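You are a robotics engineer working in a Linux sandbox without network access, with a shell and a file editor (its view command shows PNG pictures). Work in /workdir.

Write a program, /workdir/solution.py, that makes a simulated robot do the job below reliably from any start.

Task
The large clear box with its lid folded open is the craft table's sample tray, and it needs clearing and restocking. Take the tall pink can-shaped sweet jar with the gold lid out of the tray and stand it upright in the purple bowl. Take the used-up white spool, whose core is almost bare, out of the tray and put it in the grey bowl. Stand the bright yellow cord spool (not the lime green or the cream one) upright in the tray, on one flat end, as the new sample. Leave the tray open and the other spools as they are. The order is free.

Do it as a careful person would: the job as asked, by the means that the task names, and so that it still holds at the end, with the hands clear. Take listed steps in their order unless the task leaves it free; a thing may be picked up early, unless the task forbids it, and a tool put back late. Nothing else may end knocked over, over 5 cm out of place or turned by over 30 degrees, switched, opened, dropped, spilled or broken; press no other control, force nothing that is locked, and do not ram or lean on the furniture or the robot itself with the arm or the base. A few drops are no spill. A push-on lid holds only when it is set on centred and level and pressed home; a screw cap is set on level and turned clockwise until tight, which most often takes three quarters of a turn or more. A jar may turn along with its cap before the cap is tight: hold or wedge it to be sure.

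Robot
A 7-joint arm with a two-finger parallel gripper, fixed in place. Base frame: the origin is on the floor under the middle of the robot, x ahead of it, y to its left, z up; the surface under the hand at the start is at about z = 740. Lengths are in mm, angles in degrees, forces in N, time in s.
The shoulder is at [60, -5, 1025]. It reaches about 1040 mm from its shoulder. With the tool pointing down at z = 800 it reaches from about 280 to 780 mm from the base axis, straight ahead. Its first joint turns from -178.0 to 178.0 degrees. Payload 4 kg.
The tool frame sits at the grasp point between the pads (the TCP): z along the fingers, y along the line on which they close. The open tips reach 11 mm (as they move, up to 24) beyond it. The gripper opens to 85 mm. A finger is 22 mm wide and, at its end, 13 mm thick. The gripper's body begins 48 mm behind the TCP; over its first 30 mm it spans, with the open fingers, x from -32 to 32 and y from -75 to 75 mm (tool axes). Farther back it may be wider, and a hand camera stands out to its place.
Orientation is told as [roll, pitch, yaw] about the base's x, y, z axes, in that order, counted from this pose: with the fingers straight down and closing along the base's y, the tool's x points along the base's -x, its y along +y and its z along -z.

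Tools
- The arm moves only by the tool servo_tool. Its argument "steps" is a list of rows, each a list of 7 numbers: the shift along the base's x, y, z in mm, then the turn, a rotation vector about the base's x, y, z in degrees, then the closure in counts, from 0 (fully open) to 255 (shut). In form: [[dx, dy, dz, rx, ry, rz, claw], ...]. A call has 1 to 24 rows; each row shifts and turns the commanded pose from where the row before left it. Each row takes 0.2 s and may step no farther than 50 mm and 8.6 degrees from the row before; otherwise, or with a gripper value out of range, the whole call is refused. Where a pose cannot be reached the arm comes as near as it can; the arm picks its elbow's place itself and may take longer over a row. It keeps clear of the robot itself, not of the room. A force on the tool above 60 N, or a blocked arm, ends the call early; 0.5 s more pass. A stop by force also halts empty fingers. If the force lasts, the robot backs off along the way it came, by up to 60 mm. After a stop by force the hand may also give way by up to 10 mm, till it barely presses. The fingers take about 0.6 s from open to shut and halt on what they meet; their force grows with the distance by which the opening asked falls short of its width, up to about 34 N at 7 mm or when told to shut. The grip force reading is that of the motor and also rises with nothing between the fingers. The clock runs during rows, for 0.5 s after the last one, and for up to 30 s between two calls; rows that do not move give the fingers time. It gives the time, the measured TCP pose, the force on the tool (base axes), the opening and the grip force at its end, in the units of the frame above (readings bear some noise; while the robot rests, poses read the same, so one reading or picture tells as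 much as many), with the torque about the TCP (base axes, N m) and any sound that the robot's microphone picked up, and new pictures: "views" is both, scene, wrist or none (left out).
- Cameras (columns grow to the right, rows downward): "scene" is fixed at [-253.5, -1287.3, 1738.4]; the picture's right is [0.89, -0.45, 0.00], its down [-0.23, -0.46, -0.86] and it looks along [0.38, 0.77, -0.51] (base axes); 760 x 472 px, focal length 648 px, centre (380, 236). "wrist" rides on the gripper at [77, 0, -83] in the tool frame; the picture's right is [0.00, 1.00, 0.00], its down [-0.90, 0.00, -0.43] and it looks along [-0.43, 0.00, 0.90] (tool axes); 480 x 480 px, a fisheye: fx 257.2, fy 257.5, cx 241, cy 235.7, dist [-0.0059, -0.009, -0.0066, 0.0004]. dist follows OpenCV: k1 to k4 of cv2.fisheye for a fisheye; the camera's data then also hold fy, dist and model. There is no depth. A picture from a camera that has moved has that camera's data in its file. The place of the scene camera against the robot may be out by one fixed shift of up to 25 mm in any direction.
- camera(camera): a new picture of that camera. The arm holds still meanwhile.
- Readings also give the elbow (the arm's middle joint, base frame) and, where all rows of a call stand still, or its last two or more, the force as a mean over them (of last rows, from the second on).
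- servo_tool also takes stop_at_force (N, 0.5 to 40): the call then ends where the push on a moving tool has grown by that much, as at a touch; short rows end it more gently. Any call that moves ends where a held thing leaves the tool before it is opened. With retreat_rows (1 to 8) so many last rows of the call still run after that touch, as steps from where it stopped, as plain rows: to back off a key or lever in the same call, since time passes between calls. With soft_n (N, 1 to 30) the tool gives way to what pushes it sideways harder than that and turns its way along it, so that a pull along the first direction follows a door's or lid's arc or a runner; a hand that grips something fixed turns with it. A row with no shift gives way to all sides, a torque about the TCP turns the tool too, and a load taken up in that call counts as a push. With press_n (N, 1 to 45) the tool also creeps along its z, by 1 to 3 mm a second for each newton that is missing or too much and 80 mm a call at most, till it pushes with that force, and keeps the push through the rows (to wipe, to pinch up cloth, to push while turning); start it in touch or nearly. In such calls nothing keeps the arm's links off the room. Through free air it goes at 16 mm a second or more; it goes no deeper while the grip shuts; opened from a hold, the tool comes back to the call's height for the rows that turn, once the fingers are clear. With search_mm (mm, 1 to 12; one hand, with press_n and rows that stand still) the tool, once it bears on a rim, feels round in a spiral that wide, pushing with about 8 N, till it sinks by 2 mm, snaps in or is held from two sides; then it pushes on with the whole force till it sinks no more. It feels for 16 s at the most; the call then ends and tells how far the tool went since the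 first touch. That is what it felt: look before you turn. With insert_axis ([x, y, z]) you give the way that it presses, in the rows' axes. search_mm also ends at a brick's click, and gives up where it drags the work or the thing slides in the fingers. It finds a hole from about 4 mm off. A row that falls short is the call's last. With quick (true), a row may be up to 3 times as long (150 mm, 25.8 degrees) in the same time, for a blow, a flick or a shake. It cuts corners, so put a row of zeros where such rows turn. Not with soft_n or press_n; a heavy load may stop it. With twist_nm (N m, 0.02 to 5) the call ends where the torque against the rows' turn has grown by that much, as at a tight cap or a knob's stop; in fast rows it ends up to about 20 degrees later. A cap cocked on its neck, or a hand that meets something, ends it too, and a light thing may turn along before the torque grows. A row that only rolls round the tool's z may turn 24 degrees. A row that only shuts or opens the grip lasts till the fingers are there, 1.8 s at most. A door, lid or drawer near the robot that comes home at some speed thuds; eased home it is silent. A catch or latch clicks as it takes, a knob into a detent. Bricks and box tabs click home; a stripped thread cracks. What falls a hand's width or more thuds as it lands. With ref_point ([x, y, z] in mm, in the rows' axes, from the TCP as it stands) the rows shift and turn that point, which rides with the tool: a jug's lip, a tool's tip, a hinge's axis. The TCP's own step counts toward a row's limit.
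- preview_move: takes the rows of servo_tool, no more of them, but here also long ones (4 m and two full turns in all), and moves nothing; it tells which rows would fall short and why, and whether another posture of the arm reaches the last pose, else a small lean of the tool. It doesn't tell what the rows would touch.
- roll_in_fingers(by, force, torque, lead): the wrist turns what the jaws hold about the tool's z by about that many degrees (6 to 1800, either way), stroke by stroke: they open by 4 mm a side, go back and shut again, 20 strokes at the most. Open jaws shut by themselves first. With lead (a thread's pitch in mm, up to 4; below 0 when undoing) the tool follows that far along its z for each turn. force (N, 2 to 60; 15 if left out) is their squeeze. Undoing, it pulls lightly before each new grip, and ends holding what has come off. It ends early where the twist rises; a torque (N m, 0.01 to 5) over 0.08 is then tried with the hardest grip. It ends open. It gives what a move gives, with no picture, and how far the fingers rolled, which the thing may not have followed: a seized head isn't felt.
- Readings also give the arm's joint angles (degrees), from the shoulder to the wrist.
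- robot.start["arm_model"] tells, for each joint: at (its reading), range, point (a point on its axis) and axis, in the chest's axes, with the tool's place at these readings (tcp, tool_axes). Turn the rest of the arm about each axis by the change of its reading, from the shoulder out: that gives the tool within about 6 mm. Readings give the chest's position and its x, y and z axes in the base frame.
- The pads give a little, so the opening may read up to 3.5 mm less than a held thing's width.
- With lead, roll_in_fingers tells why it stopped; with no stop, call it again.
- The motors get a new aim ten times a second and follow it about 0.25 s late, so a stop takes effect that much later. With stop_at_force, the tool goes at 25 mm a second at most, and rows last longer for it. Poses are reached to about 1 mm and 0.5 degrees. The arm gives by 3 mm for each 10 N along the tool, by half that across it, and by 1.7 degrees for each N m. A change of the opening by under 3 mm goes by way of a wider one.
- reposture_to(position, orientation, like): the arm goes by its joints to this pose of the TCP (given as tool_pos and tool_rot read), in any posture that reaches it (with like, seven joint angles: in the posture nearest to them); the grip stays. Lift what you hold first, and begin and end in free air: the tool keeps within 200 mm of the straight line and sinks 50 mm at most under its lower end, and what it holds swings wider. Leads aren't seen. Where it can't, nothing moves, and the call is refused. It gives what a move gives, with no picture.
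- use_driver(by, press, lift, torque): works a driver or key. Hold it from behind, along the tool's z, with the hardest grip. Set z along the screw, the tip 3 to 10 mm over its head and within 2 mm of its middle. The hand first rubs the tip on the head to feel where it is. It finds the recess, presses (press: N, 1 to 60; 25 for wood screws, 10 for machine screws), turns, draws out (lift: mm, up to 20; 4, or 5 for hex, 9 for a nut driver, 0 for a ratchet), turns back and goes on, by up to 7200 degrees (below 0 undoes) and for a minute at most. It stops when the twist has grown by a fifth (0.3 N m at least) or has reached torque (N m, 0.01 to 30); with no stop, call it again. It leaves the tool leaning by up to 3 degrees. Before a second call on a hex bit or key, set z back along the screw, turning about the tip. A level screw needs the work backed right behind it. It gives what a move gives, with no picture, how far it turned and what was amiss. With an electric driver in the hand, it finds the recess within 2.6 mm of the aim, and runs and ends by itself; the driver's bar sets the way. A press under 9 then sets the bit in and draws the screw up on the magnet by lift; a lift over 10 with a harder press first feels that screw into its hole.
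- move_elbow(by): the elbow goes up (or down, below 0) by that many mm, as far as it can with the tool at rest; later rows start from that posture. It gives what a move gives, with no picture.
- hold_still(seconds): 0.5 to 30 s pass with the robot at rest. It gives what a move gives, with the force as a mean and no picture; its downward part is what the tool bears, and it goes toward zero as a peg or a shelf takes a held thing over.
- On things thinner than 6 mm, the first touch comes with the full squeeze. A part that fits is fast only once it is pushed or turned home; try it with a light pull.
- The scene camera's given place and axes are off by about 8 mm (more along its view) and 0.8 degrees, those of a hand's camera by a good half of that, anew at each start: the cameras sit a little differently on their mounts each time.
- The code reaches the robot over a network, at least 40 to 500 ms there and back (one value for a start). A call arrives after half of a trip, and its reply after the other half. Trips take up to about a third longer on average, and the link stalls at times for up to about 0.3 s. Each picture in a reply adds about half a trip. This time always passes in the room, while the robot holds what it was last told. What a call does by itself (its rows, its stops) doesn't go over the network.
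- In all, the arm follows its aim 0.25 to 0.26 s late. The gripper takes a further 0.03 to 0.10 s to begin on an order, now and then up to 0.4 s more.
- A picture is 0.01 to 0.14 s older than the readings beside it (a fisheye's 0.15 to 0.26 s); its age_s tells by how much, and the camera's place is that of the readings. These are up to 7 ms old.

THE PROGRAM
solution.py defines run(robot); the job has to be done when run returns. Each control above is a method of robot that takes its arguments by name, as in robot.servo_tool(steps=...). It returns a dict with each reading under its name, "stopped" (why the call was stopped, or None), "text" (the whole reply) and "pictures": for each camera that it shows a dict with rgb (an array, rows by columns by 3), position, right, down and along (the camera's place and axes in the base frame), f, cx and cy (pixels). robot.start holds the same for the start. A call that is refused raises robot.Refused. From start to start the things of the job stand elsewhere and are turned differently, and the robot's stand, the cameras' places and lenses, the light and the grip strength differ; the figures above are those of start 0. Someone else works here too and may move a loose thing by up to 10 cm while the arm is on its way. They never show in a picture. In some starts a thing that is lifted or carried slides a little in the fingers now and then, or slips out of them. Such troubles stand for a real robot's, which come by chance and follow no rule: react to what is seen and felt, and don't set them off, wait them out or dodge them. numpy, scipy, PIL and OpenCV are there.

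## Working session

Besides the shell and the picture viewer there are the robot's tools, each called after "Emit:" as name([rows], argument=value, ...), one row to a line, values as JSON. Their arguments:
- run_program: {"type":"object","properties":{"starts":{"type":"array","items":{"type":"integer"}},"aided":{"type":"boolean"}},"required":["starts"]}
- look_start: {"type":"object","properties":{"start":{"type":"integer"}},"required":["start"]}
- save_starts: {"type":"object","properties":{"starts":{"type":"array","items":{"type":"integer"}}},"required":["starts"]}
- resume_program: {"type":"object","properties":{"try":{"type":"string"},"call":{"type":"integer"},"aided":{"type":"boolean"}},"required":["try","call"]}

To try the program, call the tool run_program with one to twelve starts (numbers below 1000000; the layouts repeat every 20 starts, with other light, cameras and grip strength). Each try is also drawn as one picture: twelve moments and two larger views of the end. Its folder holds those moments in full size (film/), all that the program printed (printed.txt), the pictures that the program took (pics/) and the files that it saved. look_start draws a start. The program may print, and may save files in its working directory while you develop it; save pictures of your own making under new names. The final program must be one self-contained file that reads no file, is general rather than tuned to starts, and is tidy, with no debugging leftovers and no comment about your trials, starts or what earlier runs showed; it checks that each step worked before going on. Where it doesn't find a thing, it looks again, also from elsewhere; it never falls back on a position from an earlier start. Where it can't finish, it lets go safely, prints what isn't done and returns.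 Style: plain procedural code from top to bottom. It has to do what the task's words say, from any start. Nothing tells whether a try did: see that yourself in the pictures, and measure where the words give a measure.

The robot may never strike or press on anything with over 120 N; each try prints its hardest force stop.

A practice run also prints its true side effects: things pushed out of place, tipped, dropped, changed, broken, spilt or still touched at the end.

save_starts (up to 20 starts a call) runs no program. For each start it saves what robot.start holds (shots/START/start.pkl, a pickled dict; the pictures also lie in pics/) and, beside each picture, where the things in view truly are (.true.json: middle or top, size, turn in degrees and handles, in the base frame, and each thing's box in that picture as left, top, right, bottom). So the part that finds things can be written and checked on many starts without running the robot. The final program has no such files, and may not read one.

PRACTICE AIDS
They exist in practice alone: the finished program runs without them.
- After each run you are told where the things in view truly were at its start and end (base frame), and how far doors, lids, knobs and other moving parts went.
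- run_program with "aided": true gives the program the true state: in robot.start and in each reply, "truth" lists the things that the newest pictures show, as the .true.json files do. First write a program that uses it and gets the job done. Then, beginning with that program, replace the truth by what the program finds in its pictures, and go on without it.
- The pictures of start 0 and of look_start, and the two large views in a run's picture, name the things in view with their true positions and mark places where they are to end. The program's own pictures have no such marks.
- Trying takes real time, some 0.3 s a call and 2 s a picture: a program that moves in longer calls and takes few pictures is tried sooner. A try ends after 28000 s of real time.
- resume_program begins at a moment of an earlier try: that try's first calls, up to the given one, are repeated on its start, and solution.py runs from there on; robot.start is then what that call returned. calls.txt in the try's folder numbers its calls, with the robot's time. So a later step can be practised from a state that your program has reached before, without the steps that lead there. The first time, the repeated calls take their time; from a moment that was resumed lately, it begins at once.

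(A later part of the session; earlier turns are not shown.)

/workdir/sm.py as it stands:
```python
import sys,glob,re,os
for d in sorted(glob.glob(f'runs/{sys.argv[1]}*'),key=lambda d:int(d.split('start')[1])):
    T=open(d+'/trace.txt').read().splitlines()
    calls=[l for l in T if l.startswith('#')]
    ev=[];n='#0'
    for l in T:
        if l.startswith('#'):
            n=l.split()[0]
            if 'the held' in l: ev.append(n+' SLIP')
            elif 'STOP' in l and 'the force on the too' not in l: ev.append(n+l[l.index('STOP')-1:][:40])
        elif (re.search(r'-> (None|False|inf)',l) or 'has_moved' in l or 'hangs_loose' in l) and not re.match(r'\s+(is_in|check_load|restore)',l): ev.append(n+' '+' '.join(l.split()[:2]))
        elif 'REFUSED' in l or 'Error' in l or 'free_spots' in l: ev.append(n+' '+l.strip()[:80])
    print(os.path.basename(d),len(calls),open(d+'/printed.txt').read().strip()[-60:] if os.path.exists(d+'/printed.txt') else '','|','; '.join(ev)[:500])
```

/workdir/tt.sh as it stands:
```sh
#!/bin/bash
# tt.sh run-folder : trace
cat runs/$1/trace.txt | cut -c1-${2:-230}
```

Emit:
run_program(starts=[11,12,19,2,10,31,39], aided=true)

```text
start 11: the program ran to its end; ended at 313 s after 64 calls; force stops 0; side effects: none; picture: runs/017_start11/film.png
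truly, at the start (base frame, mm): sealed fruit drop jar middle [320.0, 93.0, 807.0], turned -90.0 degrees; kit bowl middle [298.0, 319.0, 765.0], turned 111.0 degrees; used-up cord spool middle [320.0, 17.0, 765.0], turned -90.0 degrees; slop bowl middle [437.0, -402.0, 770.0], turned 133.0 degrees; cord spool middle [882.0, 165.0, 808.0], turned -90.0 degrees; card box middle [320.0, 60.0, 758.0], turned -90.0 degrees; card box lid middle [432.0, 60.0, 783.0], turned to 170.0 degrees (shut 0.0, open 170.0); second jig outer clip lever middle [595.0, -10.0, 829.0], turned to -2.0 degrees (shut -2.0, open 24.0); letter clip middle [612.0, -5.0, 839.0], turned 15.0 degrees; bracelet jig middle [696.0, 18.0, 784.0], turned 15.0 degrees; complex bracelet instruction sheet middle [670.0, 198.0, 740.0]; simple bracelet instruction sheet middle [670.0, 201.0, 740.0]; braid bracelet instruction sheet middle [673.0, 254.0, 741.0]; second jig sliding post middle [727.0, 27.0, 784.0], slid to 0.0 (shut 0.0, open 140.0); second jig inner clip lever middle [781.0, 41.0, 829.0], turned to -2.0 degrees (shut -2.0, open 24.0); first jig outer clip lever middle [641.0, 440.0, 829.0], turned to -2.0 degrees (shut -2.0, open 24.0)
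truly, at the end (base frame, mm): sealed fruit drop jar middle [297.0, 318.0, 809.0], turned -69.0 degrees; kit bowl middle [298.0, 319.0, 765.0], turned 111.0 degrees; used-up cord spool middle [439.0, -403.0, 767.0], turned -80.0 degrees; slop bowl middle [438.0, -402.0, 770.0], turned 133.0 degrees; cord spool middle [322.0, 59.0, 765.0], turned -146.0 degrees; card box middle [320.0, 60.0, 758.0], turned -90.0 degrees; workshop card middle [585.0, -400.0, 740.0], turned -97.0 degrees; spare clip lever middle [591.0, -528.0, 752.0], turned to -35.0 degrees (shut -35.0, open 24.0); dial middle [560.0, -620.0, 788.0], turned to 0.0 degrees (shut 0.0, open 355.0); letter clip middle [597.0, -539.0, 762.0], turned -65.0 degrees; session timer middle [560.0, -620.0, 757.0], turned -90.0 degrees; workshop card middle [600.0, -260.0, 740.0], turned -85.0 degrees; pencil middle [690.0, -410.0, 744.0], turned -82.0 degrees
truly, parts that move: card box lid turns from 0 (shut) to 170 (open) degrees: 170 at the start, 170 to 170 on the way, 170 at the end; second jig outer clip lever turns from -2 (shut) to 24 (open) degrees: -2 at the start, -2 to -2 on the way, -2 at the end; second jig sliding post slides from 0 (shut) to 140 (open) mm: 0 at the start, 0 to 0 on the way, 0 at the end; second jig inner clip lever turns from -2 (shut) to 24 (open) degrees: -2 at the start, -2 to -2 on the way, -2 at the end; first jig outer clip lever turns from -2 (shut) to 24 (open) degrees: -2 at the start, -2 to -2 on the way, -2 at the end; second jig wing nut turns from 0 (shut) to 180 (open) degrees: 0 at the start, 0 to 0 on the way, 0 at the end; first jig sliding post slides from 0 (shut) to 140 (open) mm: 0 at the start, 0 to 0 on the way, 0 at the end; red pliers arm turns from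 0 (shut) to 10 (open) degrees: -0 at the start, -0 to -0 on the way, -0 at the end
Done: the tray is cleared and restocked.

start 12: the program ran to its end; ended at 250 s after 56 calls; force stops 0; side effects: none; picture: runs/017_start12/film.png
truly, at the start (base frame, mm): sealed fruit drop jar middle [320.0, 93.0, 807.0], turned -90.0 degrees; kit bowl middle [287.0, 261.0, 765.0], turned 72.0 degrees; used-up cord spool middle [320.0, 17.0, 765.0], turned -90.0 degrees; slop bowl middle [266.0, -166.0, 770.0], turned 114.0 degrees; cord spool middle [882.0, 165.0, 808.0], turned -90.0 degrees; card box middle [320.0, 60.0, 758.0], turned -90.0 degrees; first jig outer clip lever middle [641.0, 440.0, 829.0], turned to -2.0 degrees (shut -2.0, open 24.0); letter clip middle [656.0, 430.0, 839.0], turned -34.0 degrees; card box lid middle [432.0, 60.0, 783.0], turned to 170.0 degrees (shut 0.0, open 170.0); orange braided sample middle [533.0, 511.0, 742.0]; braid bracelet instruction sheet middle [673.0, 254.0, 741.0]; bracelet jig middle [728.0, 381.0, 784.0], turned -34.0 degrees; simple bracelet instruction sheet middle [670.0, 201.0, 740.0]; complex bracelet instruction sheet middle [670.0, 198.0, 740.0]; first jig sliding post middle [755.0, 363.0, 784.0], slid to 0.0 (shut 0.0, open 140.0); first jig inner clip lever middle [801.0, 332.0, 829.0], turned to -2.0 degrees (shut -2.0, open 24.0)
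truly, at the end (base frame, mm): sealed fruit drop jar middle [287.0, 259.0, 809.0], turned -91.0 degrees; kit bowl middle [287.0, 261.0, 765.0], turned 72.0 degrees; used-up cord spool middle [267.0, -166.0, 767.0], turned -90.0 degrees; slop bowl middle [266.0, -166.0, 770.0], turned 114.0 degrees; cord spool middle [320.0, 63.0, 765.0], turned -131.0 degrees; card box middle [320.0, 60.0, 758.0], turned -90.0 degrees; card box lid middle [432.0, 60.0, 783.0], turned to 170.0 degrees (shut 0.0, open 170.0)
truly, parts that move: first jig outer clip lever turns from -2 (shut) to 24 (open) degrees: -2 at the start, -2 to -2 on the way, -2 at the end; card box lid turns from 0 (shut) to 170 (open) degrees: 170 at the start, 170 to 170 on the way, 170 at the end; first jig sliding post slides from 0 (shut) to 140 (open) mm: 0 at the start, 0 to 0 on the way, 0 at the end; first jig inner clip lever turns from -2 (shut) to 24 (open) degrees: -2 at the start, -2 to -2 on the way, -2 at the end; second jig outer clip lever turns from -2 (shut) to 24 (open) degrees: -2 at the start, -2 to -2 on the way, -2 at the end; second jig sliding post slides from 0 (shut) to 140 (open) mm: 0 at the start, 0 to 0 on the way, 0 at the end; second jig inner clip lever turns from -2 (shut) to 24 (open) degrees: -2 at the start, -2 to -2 on the way, -2 at the end; second jig wing nut turns from 0 (shut) to 180 (open) degrees: 0 at the start, 0 to 0 on the way, 0 at the end
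Done: the tray is cleared and restocked.

start 19: the program ran to its end; ended at 318 s after 74 calls; force stops 0; side effects: none; picture: runs/017_start19/film.png
truly, at the start (base frame, mm): sealed fruit drop jar middle [320.0, 43.0, 807.0], turned -90.0 degrees; kit bowl middle [393.0, 301.0, 765.0], turned 151.0 degrees; used-up cord spool middle [320.0, -33.0, 765.0], turned -90.0 degrees; slop bowl middle [272.0, -416.0, 770.0], turned 15.0 degrees; cord spool middle [882.0, 115.0, 808.0], turned -90.0 degrees; card box middle [320.0, 10.0, 758.0], turned -90.0 degrees; workshop card middle [600.0, -310.0, 740.0], turned -85.0 degrees; second jig outer clip lever middle [595.0, -60.0, 829.0], turned to -2.0 degrees (shut -2.0, open 24.0); workshop card middle [585.0, -450.0, 740.0], turned -97.0 degrees; card box lid middle [431.0, 10.0, 783.0], turned to 170.0 degrees (shut 0.0, open 170.0); letter clip middle [612.0, -55.0, 839.0], turned 15.0 degrees
truly, at the end (base frame, mm): sealed fruit drop jar middle [395.0, 300.0, 809.0], turned -90.0 degrees; kit bowl middle [393.0, 301.0, 765.0], turned 151.0 degrees; used-up cord spool middle [266.0, -415.0, 769.0], turned -7.0 degrees; slop bowl middle [272.0, -416.0, 770.0], turned 15.0 degrees; cord spool middle [319.0, 11.0, 765.0], turned -11.0 degrees; card box middle [320.0, 10.0, 758.0], turned -90.0 degrees
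truly, parts that move: second jig outer clip lever turns from -2 (shut) to 24 (open) degrees: -2 at the start, -2 to -2 on the way, -2 at the end; card box lid turns from 0 (shut) to 170 (open) degrees: 170 at the start, 170 to 170 on the way, 170 at the end; second jig sliding post slides from 0 (shut) to 140 (open) mm: 0 at the start, 0 to 0 on the way, 0 at the end; second jig inner clip lever turns from -2 (shut) to 24 (open) degrees: -2 at the start, -2 to -2 on the way, -2 at the end; second jig wing nut turns from 0 (shut) to 180 (open) degrees: 0 at the start, 0 to 0 on the way, 0 at the end; first jig outer clip lever turns from -2 (shut) to 24 (open) degrees: -2 at the start, -2 to -2 on the way, -2 at the end; first jig sliding post slides from 0 (shut) to 140 (open) mm: 0 at the start, 0 to 0 on the way, 0 at the end; first jig inner clip lever turns from -2 (shut) to 24 (open) degrees: -2 at the start, -2 to -2 on the way, -2 at the end
Done: the tray is cleared and restocked.

start 2: the program ran to its end; ended at 273 s after 63 calls; force stops 0; side effects: none; picture: runs/017_start2/film.png
truly, at the start (base frame, mm): sealed fruit drop jar middle [320.0, 93.0, 807.0], turned -90.0 degrees; kit bowl middle [393.0, 454.0, 765.0], turned -16.0 degrees; used-up cord spool middle [320.0, 17.0, 765.0], turned -90.0 degrees; slop bowl middle [271.0, -229.0, 770.0], turned -87.0 degrees; cord spool middle [882.0, 165.0, 808.0], turned -90.0 degrees; card box middle [320.0, 60.0, 758.0], turned -90.0 degrees; card box lid middle [432.0, 60.0, 783.0], turned to 170.0 degrees (shut 0.0, open 170.0)
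truly, at the end (base frame, mm): sealed fruit drop jar middle [393.0, 455.0, 809.0], turned -87.0 degrees; kit bowl middle [393.0, 454.0, 765.0], turned -16.0 degrees; used-up cord spool middle [272.0, -228.0, 767.0], turned -90.0 degrees; slop bowl middle [271.0, -229.0, 770.0], turned -87.0 degrees; cord spool middle [319.0, 61.0, 765.0], turned -138.0 degrees; card box middle [320.0, 60.0, 758.0], turned -90.0 degrees; card box lid middle [432.0, 60.0, 783.0], turned to 170.0 degrees (shut 0.0, open 170.0)
truly, parts that move: card box lid turns from 0 (shut) to 170 (open) degrees: 170 at the start, 170 to 170 on the way, 170 at the end; second jig outer clip lever turns from -2 (shut) to 24 (open) degrees: -2 at the start, -2 to -2 on the way, -2 at the end; second jig sliding post slides from 0 (shut) to 140 (open) mm: 0 at the start, 0 to 0 on the way, 0 at the end; second jig inner clip lever turns from -2 (shut) to 24 (open) degrees: -2 at the start, -2 to -2 on the way, -2 at the end; second jig wing nut turns from 0 (shut) to 180 (open) degrees: 0 at the start, 0 to 0 on the way, 0 at the end; first jig outer clip lever turns from -2 (shut) to 24 (open) degrees: -2 at the start, -2 to -2 on the way, -2 at the end; first jig sliding post slides from 0 (shut) to 140 (open) mm: 0 at the start, 0 to 0 on the way, 0 at the end; red pliers arm turns from 0 (shut) to 10 (open) degrees: -0 at the start, -0 to -0 on the way, -0 at the end
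Done: the tray is cleared and restocked.

start 10: the program ran to its end; ended at 240 s after 55 calls; force stops 0; side effects: none; picture: runs/017_start10/film.png
truly, at the start (base frame, mm): sealed fruit drop jar middle [320.0, 143.0, 807.0], turned -90.0 degrees; kit bowl middle [387.0, 332.0, 765.0], turned 177.0 degrees; used-up cord spool middle [320.0, 67.0, 765.0], turned -90.0 degrees; slop bowl middle [441.0, -161.0, 770.0], turned 45.0 degrees; cord spool middle [882.0, 215.0, 808.0], turned -90.0 degrees; card box middle [320.0, 110.0, 758.0], turned -90.0 degrees; card box lid middle [432.0, 110.0, 783.0], turned to 170.0 degrees (shut 0.0, open 170.0); second jig outer clip lever middle [595.0, 40.0, 829.0], turned to -2.0 degrees (shut -2.0, open 24.0); letter clip middle [612.0, 45.0, 839.0], turned 15.0 degrees; complex bracelet instruction sheet middle [670.0, 248.0, 740.0]; simple bracelet instruction sheet middle [670.0, 251.0, 740.0]; first jig outer clip lever middle [641.0, 490.0, 829.0], turned to -2.0 degrees (shut -2.0, open 24.0); letter clip middle [656.0, 480.0, 839.0], turned -34.0 degrees; braid bracelet instruction sheet middle [673.0, 304.0, 741.0]; bracelet jig middle [697.0, 68.0, 784.0], turned 15.0 degrees
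truly, at the end (base frame, mm): sealed fruit drop jar middle [386.0, 331.0, 809.0], turned -90.0 degrees; kit bowl middle [387.0, 332.0, 765.0], turned 177.0 degrees; used-up cord spool middle [441.0, -161.0, 767.0], turned -79.0 degrees; slop bowl middle [441.0, -161.0, 770.0], turned 45.0 degrees; cord spool middle [321.0, 111.0, 765.0], turned -125.0 degrees; card box middle [320.0, 110.0, 758.0], turned -90.0 degrees; workshop card middle [600.0, -210.0, 740.0], turned -85.0 degrees; workshop card middle [585.0, -350.0, 740.0], turned -97.0 degrees; second jig outer clip lever middle [595.0, 40.0, 829.0], turned to -2.0 degrees (shut -2.0, open 24.0); spare clip lever middle [591.0, -478.0, 752.0], turned to -35.0 degrees (shut -35.0, open 24.0); letter clip middle [597.0, -489.0, 762.0], turned -65.0 degrees; letter clip middle [612.0, 45.0, 839.0], turned 15.0 degrees; pencil middle [690.0, -360.0, 744.0], turned -82.0 degrees; rubber stamp middle [730.0, -220.0, 775.0], turned -84.0 degrees; card box lid middle [432.0, 110.0, 783.0], turned to 170.0 degrees (shut 0.0, open 170.0); dial middle [560.0, -570.0, 788.0], turned to 0.0 degrees (shut 0.0, open 355.0)
truly, parts that move: card box lid turns from 0 (shut) to 170 (open) degrees: 170 at the start, 170 to 170 on the way, 170 at the end; second jig outer clip lever turns from -2 (shut) to 24 (open) degrees: -2 at the start, -2 to -2 on the way, -2 at the end; first jig outer clip lever turns from -2 (shut) to 24 (open) degrees: -2 at the start, -2 to -2 on the way, -2 at the end; spare clip lever turns from -35 (shut) to 24 (open) degrees: -35 at the start, -35 to -35 on the way, -35 at the end; second jig sliding post slides from 0 (shut) to 140 (open) mm: 0 at the start, 0 to 0 on the way, 0 at the end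; second jig inner clip lever turns from -2 (shut) to 24 (open) degrees: -2 at the start, -2 to -2 on the way, -2 at the end; second jig wing nut turns from 0 (shut) to 180 (open) degrees: 0 at the start, 0 to 0 on the way, 0 at the end; first jig inner clip lever turns from -2 (shut) to 24 (open) degrees: -2 at the start, -2 to -2 on the way, -2 at the end
Done: the tray is cleared and restocked.

start 31: the program ran to its end; ended at 290 s after 63 calls; force stops 0; side effects: none; picture: runs/017_start31/film.png
truly, at the start (base frame, mm): sealed fruit drop jar middle [320.0, 93.0, 807.0], turned -90.0 degrees; kit bowl middle [298.0, 319.0, 765.0], turned 111.0 degrees; used-up cord spool middle [320.0, 17.0, 765.0], turned -90.0 degrees; slop bowl middle [437.0, -402.0, 770.0], turned 133.0 degrees; cord spool middle [882.0, 165.0, 808.0], turned -90.0 degrees; card box middle [320.0, 60.0, 758.0], turned -90.0 degrees; card box lid middle [432.0, 60.0, 783.0], turned to 170.0 degrees (shut 0.0, open 170.0); second jig outer clip lever middle [595.0, -10.0, 829.0], turned to -2.0 degrees (shut -2.0, open 24.0); letter clip middle [612.0, -5.0, 839.0], turned 15.0 degrees; bracelet jig middle [696.0, 18.0, 784.0], turned 15.0 degrees; complex bracelet instruction sheet middle [670.0, 198.0, 740.0]; simple bracelet instruction sheet middle [670.0, 201.0, 740.0]; second jig sliding post middle [727.0, 27.0, 784.0], slid to 0.0 (shut 0.0, open 140.0); braid bracelet instruction sheet middle [673.0, 254.0, 741.0]; second jig inner clip lever middle [781.0, 41.0, 829.0], turned to -2.0 degrees (shut -2.0, open 24.0); letter clip middle [798.0, 45.0, 839.0], turned 15.0 degrees
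truly, at the end (base frame, mm): sealed fruit drop jar middle [297.0, 317.0, 809.0], turned -90.0 degrees; kit bowl middle [298.0, 319.0, 765.0], turned 111.0 degrees; used-up cord spool middle [438.0, -401.0, 767.0], turned -137.0 degrees; slop bowl middle [437.0, -402.0, 770.0], turned 133.0 degrees; cord spool middle [321.0, 61.0, 765.0], turned -147.0 degrees; card box middle [320.0, 60.0, 758.0], turned -90.0 degrees; workshop card middle [585.0, -400.0, 740.0], turned -97.0 degrees; spare clip lever middle [591.0, -528.0, 752.0], turned to -35.0 degrees (shut -35.0, open 24.0); dial middle [560.0, -620.0, 788.0], turned to 0.0 degrees (shut 0.0, open 355.0); letter clip middle [597.0, -539.0, 762.0], turned -65.0 degrees; session timer middle [560.0, -620.0, 757.0], turned -90.0 degrees; workshop card middle [600.0, -260.0, 740.0], turned -85.0 degrees; pencil middle [690.0, -410.0, 744.0], turned -82.0 degrees
truly, parts that move: card box lid turns from 0 (shut) to 170 (open) degrees: 170 at the start, 170 to 170 on the way, 170 at the end; second jig outer clip lever turns from -2 (shut) to 24 (open) degrees: -2 at the start, -2 to -2 on the way, -2 at the end; second jig sliding post slides from 0 (shut) to 140 (open) mm: 0 at the start, 0 to 0 on the way, 0 at the end; second jig inner clip lever turns from -2 (shut) to 24 (open) degrees: -2 at the start, -2 to -2 on the way, -2 at the end; second jig wing nut turns from 0 (shut) to 180 (open) degrees: 0 at the start, 0 to 0 on the way, 0 at the end; first jig outer clip lever turns from -2 (shut) to 24 (open) degrees: -2 at the start, -2 to -2 on the way, -2 at the end; first jig sliding post slides from 0 (shut) to 140 (open) mm: 0 at the start, 0 to 0 on the way, 0 at the end; red pliers arm turns from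 0 (shut) to 10 (open) degrees: -0 at the start, -0 to -0 on the way, -0 at the end
Done: the tray is cleared and restocked.

start 39: the program ran to its end; ended at 270 s after 60 calls; force stops 0; side effects: none; picture: runs/017_start39/film.png
truly, at the start (base frame, mm): sealed fruit drop jar middle [320.0, 43.0, 807.0], turned -90.0 degrees; kit bowl middle [393.0, 301.0, 765.0], turned 151.0 degrees; used-up cord spool middle [320.0, -33.0, 765.0], turned -90.0 degrees; slop bowl middle [272.0, -416.0, 770.0], turned 15.0 degrees; cord spool middle [882.0, 115.0, 808.0], turned -90.0 degrees; card box middle [320.0, 10.0, 758.0], turned -90.0 degrees; card box lid middle [431.0, 10.0, 783.0], turned to 170.0 degrees (shut 0.0, open 170.0); first jig outer clip lever middle [641.0, 390.0, 829.0], turned to -2.0 degrees (shut -2.0, open 24.0); letter clip middle [655.0, 380.0, 839.0], turned -34.0 degrees; second jig outer clip lever middle [595.0, -60.0, 829.0], turned to -2.0 degrees (shut -2.0, open 24.0); letter clip middle [612.0, -55.0, 839.0], turned 15.0 degrees
truly, at the end (base frame, mm): sealed fruit drop jar middle [395.0, 301.0, 809.0], turned -87.0 degrees; kit bowl middle [393.0, 301.0, 765.0], turned 151.0 degrees; used-up cord spool middle [271.0, -416.0, 767.0], turned -90.0 degrees; slop bowl middle [272.0, -416.0, 770.0], turned 15.0 degrees; cord spool middle [320.0, 10.0, 765.0], turned -177.0 degrees; card box middle [320.0, 10.0, 758.0], turned -90.0 degrees
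truly, parts that move: card box lid turns from 0 (shut) to 170 (open) degrees: 170 at the start, 170 to 170 on the way, 170 at the end; first jig outer clip lever turns from -2 (shut) to 24 (open) degrees: -2 at the start, -2 to -2 on the way, -2 at the end; second jig outer clip lever turns from -2 (shut) to 24 (open) degrees: -2 at the start, -2 to -2 on the way, -2 at the end; second jig sliding post slides from 0 (shut) to 140 (open) mm: 0 at the start, 0 to 0 on the way, 0 at the end; second jig inner clip lever turns from -2 (shut) to 24 (open) degrees: -2 at the start, -2 to -2 on the way, -2 at the end; second jig wing nut turns from 0 (shut) to 180 (open) degrees: 0 at the start, 0 to 0 on the way, 0 at the end; first jig sliding post slides from 0 (shut) to 140 (open) mm: 0 at the start, 0 to 0 on the way, 0 at the end; first jig inner clip lever turns from -2 (shut) to 24 (open) degrees: -2 at the start, -2 to -2 on the way, -2 at the end
Done: the tray is cleared and restocked.
```

```bash
cd /workdir && python3 sm.py 017; ./tt.sh 017_start11 130 | sed -n '/^#9/,/^#26/p' | grep -vE "plan_set|find"; ./tt.sh 017_start19 130 | sed -n '/^#27/,/^#52/p' | grep -vE "plan_set|find"
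```

```text
017_start2 64 Done: the tray is cleared and restocked. | 
017_start10 56 Done: the tray is cleared and restocked. | 
017_start11 65 Done: the tray is cleared and restocked. | #14 SLIP
017_start12 57 Done: the tray is cleared and restocked. | #26P find grey
017_start19 75 Done: the tray is cleared and restocked. | #29P SLIP; #34P has_moved used-up; #35 pick used-up
017_start31 64 Done: the tray is cleared and restocked. | #23P has_moved used-up; #23P pick used-up
017_start39 61 Done: the tray is cleared and restocked. | 
#9P  320,91,834 0,0,-162 g85   
#10  320,91,834 0,0,-162 g70    |jar 320,91,807 t0
  pick sweet purple -> {[1,0,26] [0.0,0.0,-1.0]}  
#11P  320,91,886 0,0,-162 g70    |jar 320,91,858 t0
  check_load  -> None {[1,0,26] [0.0,0.0,-1.0]} 
#12P  315,138,884 0,0,-162 g70    |jar 315,137,857 t0
#13P  310,185,894 0,0,-162 g0    |jar 324,195,805 t0
#14  312,186,911 0,0,-162 g0 STOP row 3: the held thing left th  
#15P  352,103,936 0,0,-144 g85   
#16P  246,250,937 0,0,-144 g85   
  plan_grasp sweet purple -> {([325,194,833],rpy[0, 0, -144]) UP}  
  is_in sweet purple -> False  
  plan_grasp sweet purple -> {([325,194,833],rpy[0, 0, -144]) UP}  
#17P  325,194,906 0,0,-144 g85   
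#18P  325,194,831 0,0,-144 g85   
#19  325,194,832 0,0,-144 g70   
  pick sweet purple -> {[1,0,24] [0.0,-0.0,-1.0]}  
#20P  324,195,888 0,0,-144 g69    |jar 324,195,861 t0
  check_load  -> None {[1,0,24] [0.0,-0.0,-1.0]} 
#21P  313,241,897 0,0,-144 g69    |jar 313,241,870 t0
#22P  303,287,898 0,0,-144 g69    |jar 302,287,871 t0
#23P  296,317,898 0,0,-144 g69    |jar 296,317,870 t0
#24  297,318,836 0,0,-144 g69 STOP row 14: the force on the tool   |jar 296,318,809 t0
#25  298,318,837 0,0,-144 g85   
#26P  216,360,938 0,0,-127 g85   
#27P  319,-30,846 0,0,90 g49    |used-up 319,-33,826 t0
  check_load  -> None {[1,0,15] [-0.0,0.0,-1.0]} 
#28P  302,-170,810 0,0,90 g49    |used-up 302,-172,790 t0
#29P  280,-329,870 0,0,90 g0 STOP row 8: the held thing left th   |used-up 285,-307,765 t90
#30  316,-296,910 0,0,108 g0   
#31P  346,-266,939 0,0,124 g85   
#32P  196,-368,940 0,0,124 g85   
  plan_grasp used-up grey -> {([285,-307,774],rpy[0, 0, 82]) [0.14,0.99,0.0]}  
  is_in used-up grey -> False  
  plan_grasp used-up grey -> {([285,-307,774],rpy[0, 0, 82]) [0.14,0.99,0.0]}  
#33P  285,-307,833 0,0,82 g65   
#34P  285,-305,773 0,0,82 g65   
  has_moved used-up -> True  
#35  284,-306,833 0,0,82 g65   
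  pick used-up grey -> None  
#36  318,-272,895 0,0,105 g65   
#37P  348,-242,940 0,0,126 g85   
#38P  203,-346,941 0,0,126 g85   
  plan_grasp used-up grey -> {([285,-306,774],rpy[0, 0, 83]) [0.13,0.99,0.0]}  
  is_in used-up grey -> False  
  plan_grasp used-up grey -> {([285,-306,774],rpy[0, 0, 83]) [0.13,0.99,0.0]}  
#39P  284,-306,834 0,0,83 g65   
#40P  284,-305,773 0,0,83 g65   
#41  284,-305,773 0,0,83 g33   
  pick used-up grey -> {[0,0,3] [-1.0,-0.0,0.0]}  
#42P  285,-304,850 0,0,83 g33    |used-up 285,-306,843 t90
  check_load  -> None {[0,0,3] [-1.0,-0.0,0.0]} 
#43P  272,-415,859 0,0,83 g33    |used-up 272,-417,852 t90
#44  272,-414,776 0,0,83 g33 STOP row 19: the force on the tool   |used-up 272,-416,768 t90
#45  272,-414,776 0,0,83 g49    |used-up 266,-415,769 t90
#46  297,-388,877 0,2,95 g49   
#47P  336,-343,940 0,5,117 g85   
#48P  176,-426,941 0,5,117 g85   
  is_in used-up grey -> True  
  move_into used-up grey -> True  [45s]
#49  630,-74,938 0,30,175 g85   
#50P  730,5,939 0,36,-172 g85   
#51P  706,182,941 0,36,-172 g85   
  is_in yellow tray -> False  
  plan_grasp yellow tray -> {([879,114,823],rpy[0, 24, 180]) UP}  
#52P  877,114,878 0,24,180 g65   
```

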